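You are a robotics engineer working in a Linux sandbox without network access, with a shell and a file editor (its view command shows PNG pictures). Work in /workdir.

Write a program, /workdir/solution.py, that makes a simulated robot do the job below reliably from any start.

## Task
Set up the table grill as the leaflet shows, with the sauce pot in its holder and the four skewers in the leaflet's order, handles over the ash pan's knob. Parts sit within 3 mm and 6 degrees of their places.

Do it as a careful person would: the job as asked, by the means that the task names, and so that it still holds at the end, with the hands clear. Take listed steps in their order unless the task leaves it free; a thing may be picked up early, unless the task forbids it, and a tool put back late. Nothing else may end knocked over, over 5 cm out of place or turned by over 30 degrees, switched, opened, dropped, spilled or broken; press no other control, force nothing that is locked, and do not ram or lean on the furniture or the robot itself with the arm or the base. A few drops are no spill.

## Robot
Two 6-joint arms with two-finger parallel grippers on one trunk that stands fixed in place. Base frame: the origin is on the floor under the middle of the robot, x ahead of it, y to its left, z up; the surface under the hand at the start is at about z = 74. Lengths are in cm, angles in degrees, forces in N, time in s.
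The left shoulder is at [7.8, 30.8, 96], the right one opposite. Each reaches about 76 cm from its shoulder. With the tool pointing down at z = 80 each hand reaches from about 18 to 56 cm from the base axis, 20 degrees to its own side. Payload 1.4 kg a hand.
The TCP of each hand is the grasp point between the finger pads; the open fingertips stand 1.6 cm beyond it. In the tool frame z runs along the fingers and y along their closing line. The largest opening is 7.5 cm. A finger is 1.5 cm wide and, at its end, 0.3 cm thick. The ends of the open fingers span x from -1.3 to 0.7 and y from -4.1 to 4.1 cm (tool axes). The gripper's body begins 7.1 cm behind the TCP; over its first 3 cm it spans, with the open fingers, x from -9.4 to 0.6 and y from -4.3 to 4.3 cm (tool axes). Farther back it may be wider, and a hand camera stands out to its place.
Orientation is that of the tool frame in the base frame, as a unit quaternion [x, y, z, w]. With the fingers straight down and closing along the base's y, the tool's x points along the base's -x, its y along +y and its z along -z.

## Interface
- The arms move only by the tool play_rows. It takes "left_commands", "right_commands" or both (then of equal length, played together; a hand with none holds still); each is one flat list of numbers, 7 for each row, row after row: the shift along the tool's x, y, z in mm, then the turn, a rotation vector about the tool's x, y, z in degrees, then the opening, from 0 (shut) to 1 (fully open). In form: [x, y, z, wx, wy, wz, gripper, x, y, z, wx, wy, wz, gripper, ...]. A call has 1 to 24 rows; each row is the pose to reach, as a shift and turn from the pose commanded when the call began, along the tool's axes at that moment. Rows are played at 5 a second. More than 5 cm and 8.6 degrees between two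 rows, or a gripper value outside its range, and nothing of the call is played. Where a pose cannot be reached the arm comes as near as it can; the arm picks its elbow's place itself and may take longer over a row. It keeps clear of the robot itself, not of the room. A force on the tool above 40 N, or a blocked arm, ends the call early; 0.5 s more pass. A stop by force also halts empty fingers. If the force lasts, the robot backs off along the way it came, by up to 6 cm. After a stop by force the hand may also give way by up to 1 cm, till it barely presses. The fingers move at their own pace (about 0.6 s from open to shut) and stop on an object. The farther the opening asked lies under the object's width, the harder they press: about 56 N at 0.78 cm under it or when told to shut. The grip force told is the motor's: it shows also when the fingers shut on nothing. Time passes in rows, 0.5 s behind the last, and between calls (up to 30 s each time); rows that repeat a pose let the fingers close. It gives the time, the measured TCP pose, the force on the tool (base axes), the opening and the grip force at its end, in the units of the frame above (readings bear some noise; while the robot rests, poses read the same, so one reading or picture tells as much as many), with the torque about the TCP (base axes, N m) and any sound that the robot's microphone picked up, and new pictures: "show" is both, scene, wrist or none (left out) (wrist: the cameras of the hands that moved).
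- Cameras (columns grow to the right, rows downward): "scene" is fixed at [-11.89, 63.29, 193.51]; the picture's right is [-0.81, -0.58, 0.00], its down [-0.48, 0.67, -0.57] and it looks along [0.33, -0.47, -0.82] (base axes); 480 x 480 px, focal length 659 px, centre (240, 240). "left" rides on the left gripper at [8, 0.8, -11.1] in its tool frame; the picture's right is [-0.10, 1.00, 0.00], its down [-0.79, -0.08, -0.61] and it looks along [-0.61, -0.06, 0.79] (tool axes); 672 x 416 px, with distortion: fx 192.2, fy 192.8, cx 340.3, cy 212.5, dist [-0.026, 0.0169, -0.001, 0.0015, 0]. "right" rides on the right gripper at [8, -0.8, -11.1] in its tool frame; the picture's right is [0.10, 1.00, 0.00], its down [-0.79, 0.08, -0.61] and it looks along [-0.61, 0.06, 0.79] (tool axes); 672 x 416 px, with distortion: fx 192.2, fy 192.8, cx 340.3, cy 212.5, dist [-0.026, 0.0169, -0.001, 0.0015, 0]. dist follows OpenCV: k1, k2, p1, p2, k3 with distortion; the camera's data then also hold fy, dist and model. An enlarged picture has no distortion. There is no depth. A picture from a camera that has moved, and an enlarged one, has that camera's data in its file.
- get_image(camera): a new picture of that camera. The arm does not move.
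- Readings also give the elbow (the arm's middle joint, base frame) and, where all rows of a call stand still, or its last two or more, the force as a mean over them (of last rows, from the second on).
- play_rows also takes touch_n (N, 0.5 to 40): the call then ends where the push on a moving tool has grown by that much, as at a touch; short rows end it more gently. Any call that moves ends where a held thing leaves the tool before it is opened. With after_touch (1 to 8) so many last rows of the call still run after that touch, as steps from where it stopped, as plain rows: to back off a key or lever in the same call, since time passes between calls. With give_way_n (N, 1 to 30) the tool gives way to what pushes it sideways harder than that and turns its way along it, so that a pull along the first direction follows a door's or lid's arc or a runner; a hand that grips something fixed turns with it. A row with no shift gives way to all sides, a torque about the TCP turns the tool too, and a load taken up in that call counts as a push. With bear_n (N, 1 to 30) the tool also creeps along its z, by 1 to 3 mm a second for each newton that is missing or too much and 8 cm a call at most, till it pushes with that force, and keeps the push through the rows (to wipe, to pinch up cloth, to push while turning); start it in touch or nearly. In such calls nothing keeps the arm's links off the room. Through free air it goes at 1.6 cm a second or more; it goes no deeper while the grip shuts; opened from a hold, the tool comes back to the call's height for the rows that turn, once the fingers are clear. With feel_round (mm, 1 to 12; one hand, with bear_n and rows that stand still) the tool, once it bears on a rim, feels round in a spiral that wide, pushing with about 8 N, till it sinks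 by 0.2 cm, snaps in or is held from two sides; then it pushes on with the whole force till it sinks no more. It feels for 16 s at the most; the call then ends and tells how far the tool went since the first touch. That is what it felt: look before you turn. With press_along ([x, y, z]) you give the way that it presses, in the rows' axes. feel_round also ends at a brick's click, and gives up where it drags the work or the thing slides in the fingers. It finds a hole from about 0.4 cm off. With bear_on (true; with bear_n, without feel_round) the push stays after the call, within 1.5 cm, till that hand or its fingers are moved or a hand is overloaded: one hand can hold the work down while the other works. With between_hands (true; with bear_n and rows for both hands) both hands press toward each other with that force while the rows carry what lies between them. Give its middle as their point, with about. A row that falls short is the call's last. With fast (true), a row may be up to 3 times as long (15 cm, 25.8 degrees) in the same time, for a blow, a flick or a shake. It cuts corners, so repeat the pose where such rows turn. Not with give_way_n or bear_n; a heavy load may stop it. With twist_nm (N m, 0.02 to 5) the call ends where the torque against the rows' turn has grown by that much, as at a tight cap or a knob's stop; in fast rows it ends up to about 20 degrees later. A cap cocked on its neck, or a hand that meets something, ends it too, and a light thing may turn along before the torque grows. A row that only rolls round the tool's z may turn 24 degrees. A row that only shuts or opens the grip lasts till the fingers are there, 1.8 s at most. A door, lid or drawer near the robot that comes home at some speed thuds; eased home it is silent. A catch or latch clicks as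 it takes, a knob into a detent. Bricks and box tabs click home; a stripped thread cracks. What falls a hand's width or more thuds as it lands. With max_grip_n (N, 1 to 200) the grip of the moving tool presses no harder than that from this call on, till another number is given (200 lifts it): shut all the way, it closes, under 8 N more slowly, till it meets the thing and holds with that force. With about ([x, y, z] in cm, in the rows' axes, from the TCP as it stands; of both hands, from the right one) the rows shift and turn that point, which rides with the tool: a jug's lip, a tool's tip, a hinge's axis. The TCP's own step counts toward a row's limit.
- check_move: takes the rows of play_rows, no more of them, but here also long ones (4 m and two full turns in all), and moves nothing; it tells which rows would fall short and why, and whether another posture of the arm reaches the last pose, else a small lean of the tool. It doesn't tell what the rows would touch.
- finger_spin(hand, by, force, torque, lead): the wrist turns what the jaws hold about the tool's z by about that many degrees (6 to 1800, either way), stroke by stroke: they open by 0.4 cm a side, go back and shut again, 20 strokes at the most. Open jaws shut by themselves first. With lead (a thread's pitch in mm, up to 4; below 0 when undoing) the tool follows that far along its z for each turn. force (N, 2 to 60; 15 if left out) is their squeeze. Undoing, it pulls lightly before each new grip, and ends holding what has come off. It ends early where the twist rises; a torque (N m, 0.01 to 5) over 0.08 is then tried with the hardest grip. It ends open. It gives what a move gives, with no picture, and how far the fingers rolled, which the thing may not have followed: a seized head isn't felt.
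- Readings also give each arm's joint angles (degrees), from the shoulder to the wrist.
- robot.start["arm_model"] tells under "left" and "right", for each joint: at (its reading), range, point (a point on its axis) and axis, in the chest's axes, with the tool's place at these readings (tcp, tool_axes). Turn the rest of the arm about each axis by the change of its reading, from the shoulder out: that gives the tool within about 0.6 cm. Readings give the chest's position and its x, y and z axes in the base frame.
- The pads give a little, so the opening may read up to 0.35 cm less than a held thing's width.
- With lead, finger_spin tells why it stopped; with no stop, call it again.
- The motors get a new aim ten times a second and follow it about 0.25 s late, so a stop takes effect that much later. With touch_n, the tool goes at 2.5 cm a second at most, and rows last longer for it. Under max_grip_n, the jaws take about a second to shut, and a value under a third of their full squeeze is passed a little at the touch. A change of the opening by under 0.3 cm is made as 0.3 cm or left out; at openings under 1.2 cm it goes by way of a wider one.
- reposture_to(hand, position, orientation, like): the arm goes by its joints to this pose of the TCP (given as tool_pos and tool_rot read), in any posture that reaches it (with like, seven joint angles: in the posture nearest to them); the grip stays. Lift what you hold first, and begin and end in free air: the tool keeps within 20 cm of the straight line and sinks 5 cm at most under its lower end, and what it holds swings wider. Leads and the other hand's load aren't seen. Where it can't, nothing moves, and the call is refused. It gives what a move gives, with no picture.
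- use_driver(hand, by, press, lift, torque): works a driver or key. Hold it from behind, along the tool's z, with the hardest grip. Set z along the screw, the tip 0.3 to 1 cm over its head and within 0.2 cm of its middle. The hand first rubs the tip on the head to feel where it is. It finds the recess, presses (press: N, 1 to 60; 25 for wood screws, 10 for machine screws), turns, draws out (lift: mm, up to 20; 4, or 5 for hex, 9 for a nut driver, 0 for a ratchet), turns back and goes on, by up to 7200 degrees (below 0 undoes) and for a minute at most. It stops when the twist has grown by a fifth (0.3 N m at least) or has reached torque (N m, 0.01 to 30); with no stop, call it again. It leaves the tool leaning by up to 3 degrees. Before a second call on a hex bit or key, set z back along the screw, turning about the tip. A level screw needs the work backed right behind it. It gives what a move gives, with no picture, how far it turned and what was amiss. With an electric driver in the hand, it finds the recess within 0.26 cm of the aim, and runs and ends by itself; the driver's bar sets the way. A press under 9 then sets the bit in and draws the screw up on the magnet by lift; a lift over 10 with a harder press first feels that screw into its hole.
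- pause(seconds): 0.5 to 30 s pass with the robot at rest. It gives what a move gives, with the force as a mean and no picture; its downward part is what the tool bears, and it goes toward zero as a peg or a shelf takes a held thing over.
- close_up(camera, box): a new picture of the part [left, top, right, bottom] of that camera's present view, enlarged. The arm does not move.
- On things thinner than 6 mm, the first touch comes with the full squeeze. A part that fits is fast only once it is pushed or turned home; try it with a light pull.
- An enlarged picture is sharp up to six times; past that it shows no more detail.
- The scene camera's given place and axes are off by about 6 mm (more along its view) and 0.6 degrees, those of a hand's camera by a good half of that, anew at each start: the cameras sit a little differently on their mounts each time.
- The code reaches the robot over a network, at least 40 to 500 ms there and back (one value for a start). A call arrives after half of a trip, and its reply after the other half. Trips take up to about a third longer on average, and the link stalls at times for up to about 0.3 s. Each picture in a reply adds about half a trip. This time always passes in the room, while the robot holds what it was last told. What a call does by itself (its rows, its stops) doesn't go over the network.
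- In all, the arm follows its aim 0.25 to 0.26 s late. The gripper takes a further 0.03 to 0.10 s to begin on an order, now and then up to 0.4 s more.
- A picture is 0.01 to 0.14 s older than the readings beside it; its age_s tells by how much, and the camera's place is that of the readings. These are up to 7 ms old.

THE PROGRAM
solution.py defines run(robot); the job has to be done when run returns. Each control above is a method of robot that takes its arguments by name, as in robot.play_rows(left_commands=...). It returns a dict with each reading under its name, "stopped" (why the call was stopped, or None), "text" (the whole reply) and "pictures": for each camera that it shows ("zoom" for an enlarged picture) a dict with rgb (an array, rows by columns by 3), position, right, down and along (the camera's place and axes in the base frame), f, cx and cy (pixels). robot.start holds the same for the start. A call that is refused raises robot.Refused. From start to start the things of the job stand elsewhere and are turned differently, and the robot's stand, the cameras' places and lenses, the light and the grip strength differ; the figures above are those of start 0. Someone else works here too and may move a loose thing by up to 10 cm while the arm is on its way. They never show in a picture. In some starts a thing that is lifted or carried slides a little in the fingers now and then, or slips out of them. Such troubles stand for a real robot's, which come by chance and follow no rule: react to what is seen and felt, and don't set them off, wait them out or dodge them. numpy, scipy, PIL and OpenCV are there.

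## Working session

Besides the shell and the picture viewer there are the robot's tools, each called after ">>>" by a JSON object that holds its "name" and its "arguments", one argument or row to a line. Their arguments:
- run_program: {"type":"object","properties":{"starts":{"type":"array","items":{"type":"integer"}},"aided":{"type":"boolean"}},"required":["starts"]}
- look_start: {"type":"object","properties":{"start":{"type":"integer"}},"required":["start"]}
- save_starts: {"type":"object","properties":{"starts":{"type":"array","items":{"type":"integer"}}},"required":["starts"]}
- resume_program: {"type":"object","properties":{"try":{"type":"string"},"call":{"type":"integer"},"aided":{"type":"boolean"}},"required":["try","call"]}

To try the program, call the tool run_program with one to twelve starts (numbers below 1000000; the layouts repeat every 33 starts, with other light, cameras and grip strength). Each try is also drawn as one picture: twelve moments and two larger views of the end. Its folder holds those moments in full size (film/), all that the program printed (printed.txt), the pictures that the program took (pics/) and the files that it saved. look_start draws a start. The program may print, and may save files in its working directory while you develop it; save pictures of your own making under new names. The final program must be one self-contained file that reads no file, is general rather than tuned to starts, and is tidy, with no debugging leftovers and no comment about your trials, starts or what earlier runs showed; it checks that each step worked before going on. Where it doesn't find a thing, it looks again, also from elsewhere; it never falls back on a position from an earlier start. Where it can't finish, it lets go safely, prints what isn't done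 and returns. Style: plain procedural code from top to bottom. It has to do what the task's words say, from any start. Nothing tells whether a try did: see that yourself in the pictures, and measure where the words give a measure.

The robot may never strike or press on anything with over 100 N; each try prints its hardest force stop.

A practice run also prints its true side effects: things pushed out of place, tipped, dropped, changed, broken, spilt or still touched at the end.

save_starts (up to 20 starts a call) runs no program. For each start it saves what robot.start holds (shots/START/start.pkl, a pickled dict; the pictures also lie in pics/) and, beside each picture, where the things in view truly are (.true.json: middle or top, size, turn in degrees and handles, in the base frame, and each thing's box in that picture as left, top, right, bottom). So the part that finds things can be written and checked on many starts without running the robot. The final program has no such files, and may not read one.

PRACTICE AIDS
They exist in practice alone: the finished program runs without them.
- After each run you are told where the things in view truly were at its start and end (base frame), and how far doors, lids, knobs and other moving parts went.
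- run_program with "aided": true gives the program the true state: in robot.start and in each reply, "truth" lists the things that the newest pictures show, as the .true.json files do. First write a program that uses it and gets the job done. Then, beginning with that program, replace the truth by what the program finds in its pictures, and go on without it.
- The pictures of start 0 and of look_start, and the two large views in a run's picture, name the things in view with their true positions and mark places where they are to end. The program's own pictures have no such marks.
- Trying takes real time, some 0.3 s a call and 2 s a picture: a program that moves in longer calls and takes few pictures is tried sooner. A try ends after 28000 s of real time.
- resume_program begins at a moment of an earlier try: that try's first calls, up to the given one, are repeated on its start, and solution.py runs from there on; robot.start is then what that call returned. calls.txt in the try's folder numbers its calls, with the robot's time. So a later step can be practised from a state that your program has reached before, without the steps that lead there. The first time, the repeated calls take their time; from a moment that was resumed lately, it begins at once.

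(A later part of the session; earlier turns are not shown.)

```bash
cd /workdir; cat src/d_fit.py src/e_arm.py
```

```text
# ---------------------------------------------------------------- fitting shapes to the edges in pictures

def given_pose(shot):
    u, _, v = np.linalg.svd(np.c_[shot["right"], shot["down"], shot["along"]])
    return pose(u @ v, shot["position"])


def prepare(shot, mount):
    """A picture without distortion, with its lens, its camera's pose on the tool and a pyramid for edge search."""
    rgb, f, cx, cy = shot["rgb"], shot["f"], shot["cx"] - 0.5, shot["cy"] - 0.5
    if "dist" in shot:
        lens, f = np.array([[f, 0, cx], [0, shot["fy"], cy], [0, 0, 1]]), 1.1 * f
        ideal = np.array([[f, 0, cx], [0, f, cy], [0, 0, 1]])
        grid = cv2.initUndistortRectifyMap(lens, np.array(shot["dist"]), None, ideal, rgb.shape[1::-1], cv2.CV_32FC1)
        rgb = cv2.remap(rgb, *grid, cv2.INTER_LINEAR, borderMode=cv2.BORDER_REPLICATE)
    tone = rgb.astype(np.float32)
    return {"rgb": rgb, "f": f, "centre": np.array([cx, cy]), "mount": mount, "size": np.array(rgb.shape[1::-1]),
            "tones": [cv2.GaussianBlur(tone, (0, 0), s) for s in (0.8, 1.6, 3.2)]}


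def project(picture, seen):
    """Pixels of points given in the camera's axes."""
    return picture["f"] * seen[..., :2] / np.maximum(seen[..., 2:], 0.5) + picture["centre"]


def in_frame(picture, seen, border=3):
    pixels = project(picture, seen)
    return (seen[..., 2] > 1.5) & np.all((pixels > border) & (pixels < picture["size"] - 1 - border), -1)


def sample(image, pixels):
    grid = pixels.reshape(-1, pixels.shape[-2], 2).astype(np.float32)
    parts = [cv2.remap(image, grid[i:i + 30000], None, cv2.INTER_LINEAR, borderMode=cv2.BORDER_REPLICATE)
             for i in range(0, len(grid), 30000)]
    return np.concatenate(parts).reshape(pixels.shape[:-1] + image.shape[2:])


def hidden(eye, points, blockers, slack=0.08):
    """Which points are hidden from the eye by one of the (shape, pose) pairs."""
    result = np.zeros(len(points), bool)
    rays = points - eye
    lengths = np.linalg.norm(rays, axis=1)
    for shape, T in blockers:
        middle = carry(T, shape["middle"]) - eye
        reach = np.clip(rays @ middle / lengths ** 2, 0, 1)
        near = np.flatnonzero(~result & (np.linalg.norm(rays * reach[:, None] - middle, axis=1) < shape["radius"]))
        if len(near):
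            planes = shape["planes"].astype(np.float32)
            start = planes[:, :3] @ carry(inv(T), eye).astype(np.float32) + planes[:, 3] + 0.01
            rate = (rays[near] @ T[:3, :3]).astype(np.float32) @ planes[:, :3].T
            rate[np.abs(rate) < 1e-6] = 1e-6
            t = -start / rate
            enter = np.maximum.reduceat(np.where(rate < 0, t, 0), shape["starts"], 1)
            leave = np.minimum.reduceat(np.where(rate > 0, t, 1), shape["starts"], 1)
            result[near] = np.any(enter < np.minimum(leave, 1 - slack / lengths[near, None]), 1)
    return result


def edges_in_view(picture, camera, shape, T, blockers):
    """Indices of the shape's edge points that the picture should show."""
    eye = carry(inv(T), camera[:3, 3])
    rays = unit(eye - shape["points"])
    a, b = np.sum(rays * shape["n1"], 1), np.sum(rays * shape["n2"], 1)
    shown = (a * b < 0) | (shape["sharp"] & (a > 0) & (b > 0))
    shown &= np.abs(np.sum(rays * shape["runs"], 1)) < 0.985
    index = np.flatnonzero(shown & in_frame(picture, carry(inv(camera) @ T, shape["points"])))
    return index[~hidden(camera[:3, 3], carry(T, shape["points"][index]), [(shape, T)] + list(blockers))]


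def edge_lines(picture, V, shape, index):
    """Pixel, direction and length in the picture of each edge point; V is the shape's pose in the camera."""
    seen = carry(V, shape["points"][index])
    pixels = project(picture, seen)
    runs = (project(picture, seen + 0.01 * shape["runs"][index] @ V[:3, :3].T) - pixels) * 100
    return seen, pixels, unit(runs), np.linalg.norm(runs, axis=1) * shape["lengths"][index]


def edge_strength(image, pixels, runs, offsets, stride):
    """The step in colour across each pixel's run at these offsets, and the brightness there."""
    across = runs[:, ::-1] * [1, -1]
    steps = np.r_[offsets[0] - stride, offsets, offsets[-1] + stride]
    line = pixels[:, None] + across[:, None] * steps[:, None]
    a, b, c = (sample(image, line + runs[:, None] * k * stride) for k in (-1.5, 0, 1.5))
    mean = (a + b + c) / 3
    strength = np.linalg.norm(mean[:, 2:] - mean[:, :-2], axis=2)
    strength = np.maximum(strength - 0.7 * np.linalg.norm(c - a, axis=2)[:, 1:-1], 0)
    return strength, mean[:, 1:-1].mean(2) + 25


def find_edges(picture, pixels, runs, spread):
    """For each pixel the offset across its run to the likeliest edge, and how much that edge counts."""
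    level = 0 if spread < 3.5 else 1 if spread < 9 else 2
    stride = 2.0 ** level
    offsets = np.arange(-np.ceil(2.5 * spread / stride) - 1, np.ceil(2.5 * spread / stride) + 2) * stride
    g, light = edge_strength(picture["tones"][level], pixels, runs, offsets, stride)
    before, here, after = g[:, :-2], g[:, 1:-1], g[:, 2:]
    exact = offsets[1:-1] + stride * np.clip(0.5 * (after - before) / np.maximum(2 * here - before - after, 1e-6), -1, 1)
    worth = (here >= before) * (here > after) * here ** 2 / (here ** 2 + (0.1 * light[:, 1:-1]) ** 2)
    worth *= np.exp(-0.5 * (exact / spread) ** 2)
    best = worth.argmax(1)
    rows = np.arange(len(best))
    return exact[rows, best], worth[rows, best]


def fit(poses, ties, sightings, spreads):
    """Move the named poses so that the shapes' edges meet the pictures' edges.

    ties: (a, b, pose of b in a, its six uncertainties); a is None for the base frame.
    sightings: (picture, name of the tool that took it, name of a thing, its shape, (shape, name) pairs that may hide it).
    spreads: how far to search in each round, in cm at the thing.
    Returns the poses, and for each thing the share of its edges that are matched and their length in pixels.
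    """
    poses, names = dict(poses), list(poses)
    slot = {name: slice(6 * i, 6 * i + 6) for i, name in enumerate(names)}
    shown = {}
    for turn, spread in enumerate(spreads):
        H, g = np.eye(6 * len(names)) * 1e-6, np.zeros(6 * len(names))
        matched = {}
        for a, b, T, sigma in ties:
            now = poses[b] if a is None else inv(poses[a]) @ poses[b]
            J = np.zeros((6, len(g)))
            J[:, slot[b]] = np.eye(6)
            if a is not None:
                back = inv(now)
                J[:3, slot[a]] = -np.c_[back[:3, :3], np.radians(np.cross(back[:3, 3], back[:3, :3].T).T)]
                J[3:, slot[a]] = -np.c_[np.zeros((3, 3)), back[:3, :3]]
            J /= np.array(sigma)[:, None]
            H += J.T @ J
            g += J.T @ (to_six(inv(now) @ T) / sigma)
        for k, (picture, eye, name, shape, cover) in enumerate(sightings):
            camera = poses[eye] @ picture["mount"]
            if turn % 4 == 0:
                shown[k] = edges_in_view(picture, camera, shape, poses[name], [(s, poses[n]) for s, n in cover])
            if len(shown[k]) < 5:
                continue
            V = inv(camera) @ poses[name]
            seen, pixels, runs, lengths = edge_lines(picture, V, shape, shown[k])
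            scale = picture["f"] / np.maximum(seen[:, 2], 2.0)
            reach = float(np.clip(spread * np.median(scale), 1.0, 24.0))
            offset, worth = find_edges(picture, pixels, runs, reach)
            across = runs[:, ::-1] * [1, -1]
            pull = np.c_[across, -np.sum(across * seen[:, :2], 1) / np.maximum(seen[:, 2], 2.0)] * scale[:, None]
            own, back = pull @ V[:3, :3], -pull @ picture["mount"][:3, :3].T
            J = np.c_[own, np.radians(np.cross(shape["points"][shown[k]], own)),
                      back, np.radians(np.cross(carry(picture["mount"], seen), back))]
            weight = worth * lengths / scale / 4 / ((0.3 + 0.25 * reach) ** 2 + (0.06 * scale) ** 2)
            both = np.r_[slot[name], slot[eye]]
            H[np.ix_(both, both)] += J.T @ (J * weight[:, None])
            g[both] += J.T @ (weight * offset)
            matched[name] = matched.get(name, 0) + np.array([worth @ lengths, lengths.sum()])
        step = np.linalg.solve(H, g)
        for name in names:
            poses[name] = poses[name] @ from_six(step[slot[name]])
    return poses, {name: (m[0] / m[1], m[1]) for name, m in matched.items()}


def edge_maps(picture, level):
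    """For eight directions of an edge, how much of such an edge lies at or near each pixel."""
    if ("maps", level) not in picture:
        tone, stride = picture["tones"][level], 2 ** level
        gx, gy = (cv2.Sobel(tone, cv2.CV_32F, a, b)[::stride, ::stride] * stride / 4 for a, b in ((1, 0), (0, 1)))
        light = tone[::stride, ::stride].mean(2) + 25
        maps = []
        for angle in np.arange(8) * np.pi / 8:
            c, s = np.float32(np.cos(angle)), np.float32(np.sin(angle))
            g = np.maximum(np.linalg.norm(gy * c - gx * s, axis=2) - np.linalg.norm(gx * c + gy * s, axis=2), 0) / light
            g = g ** 2 / (g ** 2 + 0.15 ** 2)
            maps.append(g - 0.5 * cv2.GaussianBlur(g, (0, 0), 4))
        picture["maps", level] = np.pad(maps, ((0, 0), (1, 1), (1, 1)))
    return picture["maps", level]


def edge_scores(picture, level, seen, runs):
    """The edge maps' values under points in the camera's axes, which run in the given directions."""
    maps = edge_maps(picture, level)
    pixels = project(picture, seen)
    along = runs[..., :2] * seen[..., 2:] - seen[..., :2] * runs[..., 2:]
    bins = np.rint(np.arctan2(along[..., 1], along[..., 0]) * 8 / np.pi).astype(int) % 8
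    cells = np.clip(np.rint(pixels / 2 ** level + 1), 0, np.array(maps.shape[:0:-1]) - 1).astype(int)
    return maps[bins, cells[..., 1], cells[..., 0]]


# Mean and spread of brightness, red over green and green over blue (logarithms), against the table's wood.
COLOURS = {"red": (-0.9, 0.65, -0.05, 0.55, 0.22, 0.12), "steel": (0.0, -0.19, -0.21, 0.45, 0.07, 0.08),
           "brown": (-0.85, 0.14, -0.08, 0.4, 0.07, 0.07), "black": (-1.0, -0.06, -0.13, 0.35, 0.07, 0.08),
           "blue": (-1.0, -0.5, -0.6, 0.4, 0.25, 0.17), "handle": (-0.38, 0.32, 0.06, 0.3, 0.08, 0.08),
           "yellow": (-0.05, 0.05, 0.7, 0.4, 0.12, 0.28), "cream": (0.25, -0.13, -0.12, 0.3, 0.07, 0.08),
           "green": (-0.8, -0.48, 0.38, 0.55, 0.18, 0.22), "paper": (0.05, -0.09, -0.16, 0.3, 0.06, 0.06),
           "wood": (-0.15, 0.0, 0.0, 0.35, 0.045, 0.055)}


def tints(rgb):
    return np.log(rgb + 8) @ np.array([[1 / 3, 1, 0], [1 / 3, -1, 1], [1 / 3, 0, -1]], np.float32)


def likeness(tint, colour):
    model = np.array(COLOURS[colour], np.float32)
    return np.exp(-0.5 * np.sum(((tint - model[:3]) / model[3:]) ** 2, -1))


def colour_maps(picture, wood):
    """For each colour, how surely each pixel has it, at half the picture's size and with a blank border."""
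    if "colours" not in picture:
        tint = tints(picture["tones"][0][::2, ::2]) - wood
        like = np.array([likeness(tint, colour) for colour in COLOURS])
        sure = like / (like + like[-1] + 0.03)
        sure[-1] = like[-1] / (like[-1] + 0.1)
        picture["colours"] = np.pad(sure, ((0, 0), (1, 1), (1, 1)))
    return picture["colours"]


def colour_scores(picture, maps, seen, colours):
    cells = np.clip(project(picture, seen) / 2 + 1.5, 0, np.array(maps.shape[:0:-1]) - 1).astype(int)
    return maps[colours, cells[..., 1], cells[..., 0]]
# ---------------------------------------------------------------- the arm's kinematics

LOW = np.array([-90.0, -60, 27, -88, 2, -118])
HIGH = np.array([110.0, 118, 175, 88, 178, 118])
DOWN = spin(1, 180)


def arm_frames(hand, q):
    """The frames of the six joints and of the tool, for joint angles q."""
    s = SIDE[hand]
    steps = [shift(6, 30 * s, 96) @ spin(2, -s * q[0]), shift(2, 0, 0) @ spin(1, q[1]), shift(0, 0, 26.4) @ spin(1, q[2] - 90),
             shift(24.5, 0, 6) @ spin(1, q[3] - 90), shift(0, 0, -7.4) @ spin(0, s * (q[4] - 90)), spin(2, s * q[5]),
             shift(-4.4, 0, -16.63) @ DOWN]
    frames = [steps[0]]
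    for step in steps[1:]:
        frames.append(frames[-1] @ step)
    return frames


def joints_for(hand, T):
    """Joint angles for one or many tool poses; the elbow comes out straight where the arm is too short."""
    s, fore = SIDE[hand], np.hypot(24.5, 6)
    R = T[..., :3, :3] @ DOWN[:3, :3]
    wrist = T[..., :3, 3] + R @ [4.4, 0, 16.63] - [6, 30 * s, 96]
    heading = np.arctan2(wrist[..., 1], wrist[..., 0])
    c, n = np.cos(heading)[..., None], np.sin(heading)[..., None]
    ahead, aside = c * R[..., 0, :] + n * R[..., 1, :], c * R[..., 1, :] - n * R[..., 0, :]
    pitch = np.arctan2(ahead[..., 2], R[..., 2, 2])
    x, z = np.hypot(wrist[..., 0], wrist[..., 1]) - 2 + 7.4 * np.sin(pitch), wrist[..., 2] + 7.4 * np.cos(pitch)
    bend = (x * x + z * z - 26.4 ** 2 - fore ** 2) / (2 * 26.4 * fore)
    bend = np.arccos(np.clip(bend, -1, 0.997))
    shoulder = np.arctan2(x, z) - np.arctan2(fore * np.sin(bend), 26.4 + fore * np.cos(bend))
    elbow = bend + np.arctan2(6, 24.5)
    return np.degrees(np.stack([-s * heading, shoulder, elbow, pitch - shoulder - elbow + np.pi,
                                np.pi / 2 + s * np.arcsin(np.clip(-aside[..., 2], -1, 1)),
                                s * np.arctan2(aside[..., 0], aside[..., 1])], -1))


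def joint_room(q):
    """Degrees left to the nearest joint limit; those of an elbow that is nearly straight count less."""
    return np.minimum((q - LOW) * [1, 1, 0.55, 1, 1, 1], HIGH - q).min(-1)


def tool_at(hand, q):
    return arm_frames(hand, q)[-1]


def aimed(hand, p, tilt=0.0, roll=0.0):
    """The tool at p, leaning away from its shoulder by tilt and rolled about its fingers."""
    heading = np.degrees(np.arctan2(p[1] - 30 * SIDE[hand], p[0] - 6))
    return shift(*p) @ spin(2, heading) @ spin(1, -tilt) @ spin(2, roll) @ DOWN


# The tool truly lies off its readings. job.error[hand] holds what explains that: six joint offsets, a turn of the tool
# and a shift of the base; job.doubt[hand] is their covariance.

ERROR_AT_FIRST = np.array([1.0] * 6 + [2.5] * 3 + [0.3] * 3)
ERROR_PER_MOVE = np.array([0.15] * 6 + [0.15] * 3 + [0.12] * 3)


def read_joints(reply, hand):
    return np.delete(np.array(reply[hand + "_joint angles"], float), 2)


def read_pose(reply, hand):
    return tool_at(hand, read_joints(reply, hand))


def corrected(hand, error, q):
    return shift(*error[9:]) @ tool_at(hand, q + error[:6]) @ from_six([0, 0, 0, *error[6:9]])


def tool_pose(job, hand):
    return corrected(hand, job.error[hand], read_joints(job.reply, hand))


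def joints_to(job, hand, T):
    """The joint readings at which the tool truly has these poses."""
    error = job.error[hand]
    return joints_for(hand, shift(*-error[9:]) @ T @ inv(from_six([0, 0, 0, *error[6:9]]))) - error[:6]


def learn_error(job, view):
    hand, q = view["hand"], view["joints"]
    moved = np.abs(q - job.last_seen_at.get(hand, q)).max()
    P = job.doubt[hand] + np.diag(ERROR_PER_MOVE ** 2) * (0.3 + min(moved / 20, 3))
    for _ in range(2):
        now = corrected(hand, job.error[hand], q)
        J = np.array([to_six(inv(now) @ corrected(hand, job.error[hand] + 0.01 * d, q)) / 0.01 for d in np.eye(12)]).T
        gain = P @ J.T @ np.linalg.inv(J @ P @ J.T + np.eye(6) * 0.02 ** 2)
        job.error[hand] = job.error[hand] + gain @ to_six(inv(now) @ view["tool"])
    job.doubt[hand], job.last_seen_at[hand] = P - gain @ J @ P, q
```

```bash
cd /workdir; cat src/f_see.py
```

```text
# ---------------------------------------------------------------- what is known of the things, and how views improve it
#
# job.on[name] is what carries a thing: None for the table, another thing or a hand; job.place[name] is its pose on that.
# A view holds the pictures that a hand took from one pose, with the pose that the tool is thought to have had.

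def where(job, name):
    carrier = job.on[name]
    if carrier is None:
        return job.place[name]
    return (tool_pose(job, carrier) if carrier in SIDE else where(job, carrier)) @ job.place[name]


def put(job, name, carrier, place):
    job.on[name], job.place[name] = carrier, place


def with_load(job, name):
    """A thing and all that it carries."""
    return [name] + [n for other in job.on if job.on[other] == name for n in with_load(job, other)]


def resting(T):
    return flat(T[0, 3], T[1, 3], yaw_of(T))


def lose(job, name):
    """Note that a thing is no longer where it was thought to be; it is to be sought round that place."""
    put(job, name, None, resting(where(job, name)))
    job.lost.update(with_load(job, name))
    job.unsure.add(name)


def blockers_of(job, view, leave=()):
    return [(view["cover"], view["tool"])] + [(SHAPES[n], where(job, n)) for n in job.place if n not in leave and n not in job.lost]


def slack_of(job, name, doubt=1.0):
    """How far a thing may lie from where it is thought to be: along, then about, its own axes or those of its hand."""
    if job.on[name] in SIDE:
        return np.array([0.15, 0.03, 0.15, 0.3, 1.0, 0.3]) * max(doubt, 0.5)
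    if name == "ash pan" and job.on[name]:
        return np.array([0.1, 0.4 if name in job.unsure else 0.05, 0.01, 0.02, 0.02, 0.5])
    if name in job.unsure and (job.on[name] or name in FOODS) or job.on[name] is None and job.place[name][2, 2] < 0.998:
        return np.array([0.4, 0.4, 0.3, 2, 2, 2])
    if job.on[name] == "grill":
        return np.array([0.02, 0.02, 0.02, 0.1, 0.1, 0.1])
    doubt = 1.0 if name in job.unsure else doubt
    if name in FOODS:
        return np.array((0.3, 0.5, 0.05, 0.3, 0.2, 2) if job.on[name] else (0.5, 0.5, 0.2, 2, 2, 3)) * doubt
    if name in RAILS:
        return np.array([0.15, 0.15, 0.03, 0.3, 0.05, 0.7]) * doubt
    return np.array([0.5, 0.5, 0.02, 0.05, 0.05, 0.05 if name == "pot" else 2]) * doubt


def match(job, views, names, spreads, start=None, slack=None):
    """Fit the views' tools and the named things to the pictures; start and slack give other first guesses and ties."""
    poses = {name: where(job, name) for name in job.place}
    poses.update({k: view["tool"] for k, view in enumerate(views)})
    hands = {view["hand"]: k for k, view in enumerate(views)}
    poses.update({name: poses[hands[hand]] @ job.place[name] for name, hand in job.on.items() if hand in hands})
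    ties = [(None, k, view["guess"], view["slack"]) for k, view in enumerate(views)]
    for name, carrier in job.on.items():
        sigma = (slack or {}).get(name, slack_of(job, name))
        if carrier in hands:
            ties.append((name, hands[carrier], inv(job.place[name]), sigma))
        else:
            ties.append((None, name, poses[name], sigma) if carrier in SIDE else (carrier, name, job.place[name], sigma))
    solid = [n for n in job.place if n not in job.lost]
    sightings = [(picture, k, name, SHAPES[name], [(view["cover"], k)] + [(SHAPES[n], n) for n in solid if n != name])
                 for k, view in enumerate(views) for picture in view["pictures"] for name in names]
    return fit({**poses, **(start or {})}, ties, sightings, spreads)


def adopt(job, views, poses, names):
    hands = {view["hand"]: k for k, view in enumerate(views)}
    for k, view in enumerate(views):
        view["tool"] = poses[k]
    for name in names:
        carrier = hands.get(job.on[name], job.on[name])
        if carrier not in SIDE:
            job.place[name] = poses[name] if carrier is None else inv(poses[carrier]) @ poses[name]


def specks_of(name, count, halo=0):
    """Points spread through the coloured parts of a thing, others on the wood around it, and their colours' numbers."""
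    rng, shape = np.random.default_rng(0), SHAPES[name]
    handles = [("handle", rod(x, 3.3, 0.79, -14.5, -7.53, 1)) for x in SLOTS * 6] if name == "skewer rest" and halo else []
    parts = [(list(COLOURS).index(colour), solid.reshape(-1, 3)) for colour, solid in shape["parts"] + handles if colour in COLOURS]
    parts = parts or [(list(COLOURS).index("brown"), solid.reshape(-1, 3)) for _, solid in shape["parts"]]
    areas = np.array([np.prod(np.sort(np.ptp(corners, axis=0))[1:]) for _, corners in parts])
    chosen = [parts[k] for k in np.searchsorted(np.cumsum(areas), (np.arange(count) + 0.5) / count * areas.sum())]
    points = [rng.dirichlet(np.full(len(corners), 1.5 / len(corners))) @ corners for _, corners in chosen]
    for angle in np.arange(halo) * 2 * np.pi / max(halo, 1):
        way = np.array([np.cos(angle), np.sin(angle), 0])
        points.append(shape["middle"] * [1, 1, 0] + way / np.abs(way / (np.ptp(shape["corners"], axis=0) / 2 + 3)).max())
    return np.array(points), np.array([colour for colour, _ in chosen] + [len(COLOURS) - 1] * halo)


def colour_share(job, views, name, T):
    """How much of the thing's visible surface has the right colour, for the worst of its main colours."""
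    if name in RAILS:
        return 0.5
    points, colours = specks_of(name, 150)
    points, total, count = carry(T, points), np.zeros(len(COLOURS)), np.full(len(COLOURS), 2.0)
    for view in views:
        camera = view["tool"] @ view["pictures"][0]["mount"]
        clear = ~hidden(camera[:3, 3], points, blockers_of(job, view, [name]))
        seen = carry(inv(camera), points)
        for picture in view["pictures"]:
            shown = clear & in_frame(picture, seen)
            scores = colour_scores(picture, colour_maps(picture, job.wood[view["hand"]]), seen[shown], colours[shown])
            total += np.bincount(colours[shown], scores, len(COLOURS))
            count += np.bincount(colours[shown], None, len(COLOURS))
    return (total / count)[np.bincount(colours, None, len(COLOURS)) > 36].min()


def in_camera(camera, poses, points, directions=False):
    V = (inv(camera) @ poses).astype(np.float32)
    return points.astype(np.float32) @ V[:, :3, :3].transpose(0, 2, 1) + (0 if directions else V[:, None, :3, 3])


def flats(xs, ys, yaws, z=TABLE):
    """All poses with these places and turns."""
    x, y, yaw = (a.ravel() for a in np.meshgrid(xs, ys, np.radians(yaws), indexing="ij"))
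    T = np.tile(shift(0, 0, z), (len(x), 1, 1))
    T[:, 0, 0], T[:, 0, 1], T[:, 1, 0], T[:, 1, 1], T[:, 0, 3], T[:, 1, 3] = np.cos(yaw), -np.sin(yaw), np.sin(yaw), np.cos(yaw), x, y
    return T


def best_apart(poses, scores, count, distance, angle):
    """The numbers of the best poses, leaving out those that are close to a better one."""
    chosen, scores = [], scores.copy()
    for _ in range(min(count, len(poses))):
        chosen.append(scores.argmax())
        T = poses[chosen[-1]]
        alike = np.einsum("nij,ij->n", poses[:, :3, :3], T[:3, :3]) > 1 + 2 * np.cos(np.radians(angle))
        scores[alike & (np.linalg.norm(poses[:, :3, 3] - T[:3, 3], axis=1) < distance)] = -np.inf
    return chosen


def colour_votes(job, views, name, poses, count, halo=0):
    """For each pose of a thing, how well the pictures' colours agree where nothing known is in the way."""
    points, colours = specks_of(name, count, halo)
    votes = np.zeros(len(poses))
    for view in views:
        for picture in view["pictures"]:
            camera = view["tool"] @ picture["mount"]
            maps = colour_maps(picture, job.wood[view["hand"]])
            if ("open", name) not in picture:
                u, v = np.meshgrid(np.linspace(0, picture["size"][0], 84), np.linspace(0, picture["size"][1], 52))
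                rays = np.c_[(np.c_[u.ravel(), v.ravel()] - picture["centre"]) / picture["f"], np.ones(u.size)] @ camera[:3, :3].T
                far = (camera[2, 3] - TABLE - 5) / np.maximum(-rays[:, 2], 0.2)
                shut = hidden(camera[:3, 3], camera[:3, 3] + rays * far[:, None], blockers_of(job, view, with_load(job, name)))
                picture["open", name] = np.pad(cv2.resize(1 - shut.reshape(u.shape).astype(np.float32), np.array(maps.shape[:0:-1]) - 2), 1)
            maps = (maps - 0.2) * picture["open", name]
            for i in range(0, len(poses), 20000):
                votes[i:i + 20000] += colour_scores(picture, maps, in_camera(camera, poses[i:i + 20000], points), colours).mean(1)
    return votes


def edge_votes(job, views, name, poses, level):
    """For poses of a thing that lie close together, how well its edges meet those of the pictures."""
    shape, votes = SHAPES[name], np.zeros(len(poses))
    for view in views:
        camera = view["tool"] @ view["pictures"][0]["mount"]
        blockers = blockers_of(job, view, [name])
        shown = [edges_in_view(picture, camera, shape, poses[len(poses) // 2], blockers) for picture in view["pictures"]]
        stride = 1 + sum(map(len, shown)) // 150
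        for picture, index in zip(view["pictures"], shown):
            index = index[::stride]
            seen, runs = in_camera(camera, poses, shape["points"][index]), in_camera(camera, poses, shape["runs"][index], True)
            votes += (edge_scores(picture, level, seen, runs) - 0.08) @ shape["lengths"][index] * stride / shape["outline"]
    return votes


def nudged(T, reach, turn, count=7):
    """Poses round T that are shifted along the table and turned about the upright."""
    steps = np.linspace(-1, 1, count)
    return shift(*T[:3, 3]) @ flats(steps * reach, steps * reach, steps * turn, 0) @ pose(T[:3, :3])


def candidates(job, views, name, seeds, depths=(0,)):
    """The likeliest poses of a thing near the seeds; depths are shifts along the line of sight to try as well."""
    others = relief(standing(job, [name, *job.lost]))
    seeds = seeds[np.mean(under(others, in_camera(np.eye(4), seeds, specks_of(name, 16)[0])) > TABLE + 0.1, 1) < 0.15]
    votes = colour_votes(job, views, name, seeds, 16, 8)
    seeds = seeds[np.argsort(-votes)[:4000]]
    eye = (views[0]["tool"] @ views[0]["pictures"][0]["mount"])[:3, 3]
    found = []
    for seed in seeds[best_apart(seeds, colour_votes(job, views, name, seeds, 100, 40), 12, 3.0, 25)]:
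        tried = []
        for depth in depths:
            T = shift(*unit(seed[:3, 3] - eye) * depth) @ seed
            for reach, turn, level in ((2.4, 12, 2), (0.8, 4, 1)):
                poses = nudged(T, reach, turn)
                votes = 2 * edge_votes(job, views, name, poses, level) + colour_votes(job, views, name, poses, 60)
                T = poses[votes.argmax()]
            tried.append((votes.max(), T, pose(T[:3, :3], [*T[:2, 3], seed[2, 3]])))
        found.append(max(tried, key=lambda trial: trial[0]))
    votes, poses, resting = map(np.array, zip(*found))
    return [(poses[k], resting[k]) for k in best_apart(poses, votes, 3, 1.0, 8)]


def propped_candidates(job, views, name, near):
    """The likeliest poses near a place for a fallen thing that leans on what stands there."""
    leans = [spin(0, a) for a in (-32, -16, 0, 16, 32)] if name in FOODS else [spin(axis, a) for axis in (0, 1) for a in (-24, -9, 9, 24)]
    seeds = np.concatenate([table_seeds(job, name, near) @ lean for lean in leans])
    points = in_camera(np.eye(4), seeds, SKIN[name][::2])
    ground = under(relief(standing(job, [name, *job.lost])), points)
    lift = (ground - points[..., 2]).max(1, keepdims=True)
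    seeds[:, 2, 3] += lift[:, 0]
    seeds = seeds[np.any((ground > TABLE + 0.1) & (points[..., 2] + lift < ground + 1.5), 1)]
    seeds = seeds[np.argsort(-colour_votes(job, views, name, seeds, 16))[:4000]]
    rng, middle, found = np.random.default_rng(0), shift(*SHAPES[name]["middle"]), []
    for T in seeds[best_apart(seeds, colour_votes(job, views, name, seeds, 100), 8, 2.5, 18)]:
        for size, level in ((1.0, 2), (0.7, 2), (0.5, 2), (0.35, 1), (0.2, 1)):
            steps = rng.normal(0, size, (301, 6)) * [1, 1, 1, 7, 7 * (name not in FOODS), 7] * (np.arange(301) != 150)[:, None]
            poses = T @ middle @ np.array([from_six(step) for step in steps]) @ inv(middle)
            votes = 2 * edge_votes(job, views, name, poses, level) + colour_votes(job, views, name, poses, 60)
            T = poses[votes.argmax()]
        found.append((votes.max(), T))
    return [(T, T) for _, T in sorted(found, key=lambda trial: -trial[0])[:3]]


def locate(job, views, name, guesses, carrier=None):
    """The guesses that the pictures bear out, each with its mark and the fitted poses.

    Each guess is a pose that the pictures suggest and the nearest pose in which the thing could rest.
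    """
    trials, known = [], (dict(job.on), dict(job.place))
    for T, resting in guesses:
        put(job, name, carrier, resting if carrier is None else inv(where(job, carrier)) @ resting)
        start = {n: T @ inv(resting) @ where(job, n) for n in with_load(job, name)}
        poses, shares = match(job, views, [name], (0.8, 0.8, 0.6, 0.5, 0.4, 0.3, 0.2, 0.2), start)
        share, length = shares.get(name, (0, 0))
        colour = colour_share(job, [{**view, "tool": poses[k]} for k, view in enumerate(views)], name, poses[name])
        TRACE('  locate', name, 'share %.2f colour %.2f length %d' % (share, colour, length), poses[name][:3, 3], '%.0f' % yaw_of(poses[name]))
        mark = share + 0.5 * colour + 0.15 * np.log(share * length / SHAPES[name]["outline"] / 10 + 1e-6)
        legible = name == "leaflet" and best_reading(views, poses[name])[0] < 3
        if name == "leaflet": TRACE('  legible', best_reading(views, poses[name]))
        if legible or share > 0.5 + 0.04 * (name in RAILS) and colour > 0.25 and length > (400 if name in ("leaflet", *RAILS) else 100):
            trials.append(SimpleNamespace(mark=mark + legible, share=share, poses=poses, base=carrier))
    job.on, job.place = known
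    return trials


def steadied(views, doubt=1.0):
    return [{**view, "guess": view["tool"], "slack": np.repeat([0.2, 0.5], 3) * doubt} for view in views]


def table_seeds(job, name, near=None):
    """Poses in which a thing may stand or lie on the table, anywhere or near a known place; the leaflet stands behind the rest."""
    xs, ys = np.arange(20, 90, 1.5), np.arange(-84, 50, 1.5)
    if near is not None:
        xs, ys = xs[np.abs(xs - near[0, 3]) < 16], ys[np.abs(ys - near[1, 3]) < 16]
    if name == "leaflet":
        others = [where(job, other)[1, 3] for other in job.place]
        return flats(np.arange(54, 100, 2.0), np.arange(min(others) - 16, max(others) + 1, 2.0), np.arange(-135, -44, 9))
    yaws = [0] if name == "pot" else np.arange(0, 180 if name in ("grate", "rail stand") else 360, 15)
    return flats(xs, ys, yaws, TABLE + (1.4 if name in FOODS else 0))


def anchor(job, views):
    """Correct the hands' first views by the grill; it tells how each camera stands to the table and to the other one."""
    found = []
    for view in views:
        guesses = candidates(job, [view], "grill", table_seeds(job, "grill"), (-6, -3, 0, 3, 6))
        guesses += [(T @ spin(2, 180), resting @ spin(2, 180)) for T, resting in guesses[:1]]
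        marked = [(trial.mark, trial.poses) for trial in locate(job, [view], "grill", guesses)]
        found.append((max(marked + [(0, None)], key=lambda pair: pair[0]), view))
    (_, best), _ = max(found, key=lambda pair: pair[0][0])
    good = []
    for (mark, poses), view in found:
        if mark > 0.8:
            same = min((best["grill"] @ spin(2, a) for a in (0, 180)), key=lambda T: gap(T, poses["grill"])[1])
            if np.all(np.array(gap(same, poses["grill"])) < (12, 15)):
                put(job, "grill", None, best["grill"])
                view["tool"] = same @ inv(poses["grill"]) @ poses[0]
                good.append(view)
    return good


def plainly_seen(share, length):
    """Whether enough of a thing's edges are matched to trust its fitted pose; a mere glimpse may fit in the wrong place."""
    return share > 0.5 and length > 600


def improve(job, views, spreads=(0.5, 0.4, 0.3, 0.2)):
    poses, shares = match(job, views, [name for name in job.place if name not in job.lost], spreads)
    adopt(job, views, poses, [name for name in shares if plainly_seen(*shares[name])])


def seats_on(job, name, base):
    """The free poses in which the grill, the rail stand or the skewer rest can bear a part."""
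    tipped = ((0, 0), (1.8, 0), (3.6, 0), (4.6, 14), (6.2, 12.5), (7.8, 10))
    seats = {("ash pan", "grill"): [shift(0, -6.5, 1.4) @ spin(0, tilt) @ shift(0, -out, 0) for out, tilt in tipped],
             ("grate", "grill"): [shift(0, 0, 4.58) @ spin(2, a) for a in (0, 180)],
             ("pot", "grill"): [shift(16, 0, 5.0) @ spin(2, a) for a in range(0, 360, 30)],
             ("rail", "grill"): [shift(0, y, 7.0) @ spin(2, a) for y in (-5, 5) for a in (0, 180)],
             ("rail", "rail stand"): [shift(0, y, 0.4) @ spin(2, a) for y in (-2.2, 2.2) for a in (0, 180)],
             ("skewer", "grill"): [shift(x, 0, 11.8) for x in SLOTS],
             ("skewer", "skewer rest"): [spin(2, a) @ shift(x, 0, 3.3) for x in SLOTS for a in (0, 180)]}
    kind, alike = ("rail", RAILS) if name in RAILS else ("skewer", FOODS) if name in FOODS else (name, ())
    taken = [job.place[n][:3, 3] for n in alike if n != name and job.on.get(n) == base]
    return [T for T in seats.get((kind, base), []) if all(np.linalg.norm(T[:3, 3] - p) > 2 for p in taken)]


def enter(job, views, name, near=None):
    """Search the views for a thing and enter it among the known things: in the seats that it may have, on the table and,
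    once it has been handled, leaning on others. A rack or the grill looks much alike from both sides and is taken to face as it did."""
    trials, steady = [], steadied(views)
    for base in RACKS + ("grill",) * (name in job.handled):
        if base in job.place and seats_on(job, name, base):
            seats = where(job, base) @ np.array(seats_on(job, name, base))
            if name in RAILS:
                seats = seats[::2]
            else:
                seats = seats[np.argsort(-colour_votes(job, views, name, seats, 100))[:6 if name == "ash pan" else 2]]
            trials += locate(job, steady, name, zip(seats, seats), base)
    fallen = name in job.handled and near is not None and name in ("ash pan", "grate", *FOODS)
    if name not in RAILS and (not trials or fallen and max(trial.share for trial in trials) < 0.7):
        trials += locate(job, steady, name, candidates(job, views, name, table_seeds(job, name, near)))
    if fallen and not any(trial.share > 0.7 for trial in trials):
        trials += locate(job, steady, name, propped_candidates(job, views, name, near))
    if trials:
        best = max(trials, key=lambda trial: trial.mark)
        T = best.poses[name] if best.base is None else inv(best.poses[best.base]) @ best.poses[name]
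        turned = name in (*RACKS, "grill") and name in job.place and gap(T, job.place[name])[1] > 90
        put(job, name, best.base, T @ spin(2, 180 * turned))
        job.lost.discard(name)
        improve(job, views)
    return bool(trials)


def learn_wood(job, view):
    """The table's colour as this hand's camera shows it."""
    points, found = flats(np.arange(34, 64, 1.0), np.arange(-60, 20, 1.0), [0])[:, :3, 3], []
    for picture in view["pictures"]:
        seen = carry(inv(view["tool"] @ picture["mount"]), points)
        pixels = project(picture, seen[in_frame(picture, seen)])
        found += list(tints(sample(picture["tones"][0], pixels[None]))[0]) if len(pixels) else []
    found = np.array(found)
    middle = np.median(found, 0)
    for width in (2.0, 1.5, 1.0, 1.0):
        middle = np.median(found[np.all(np.abs(found - middle) < width * np.array([0.3, 0.05, 0.05]), 1)], 0)
    job.wood[view["hand"]] = middle
```

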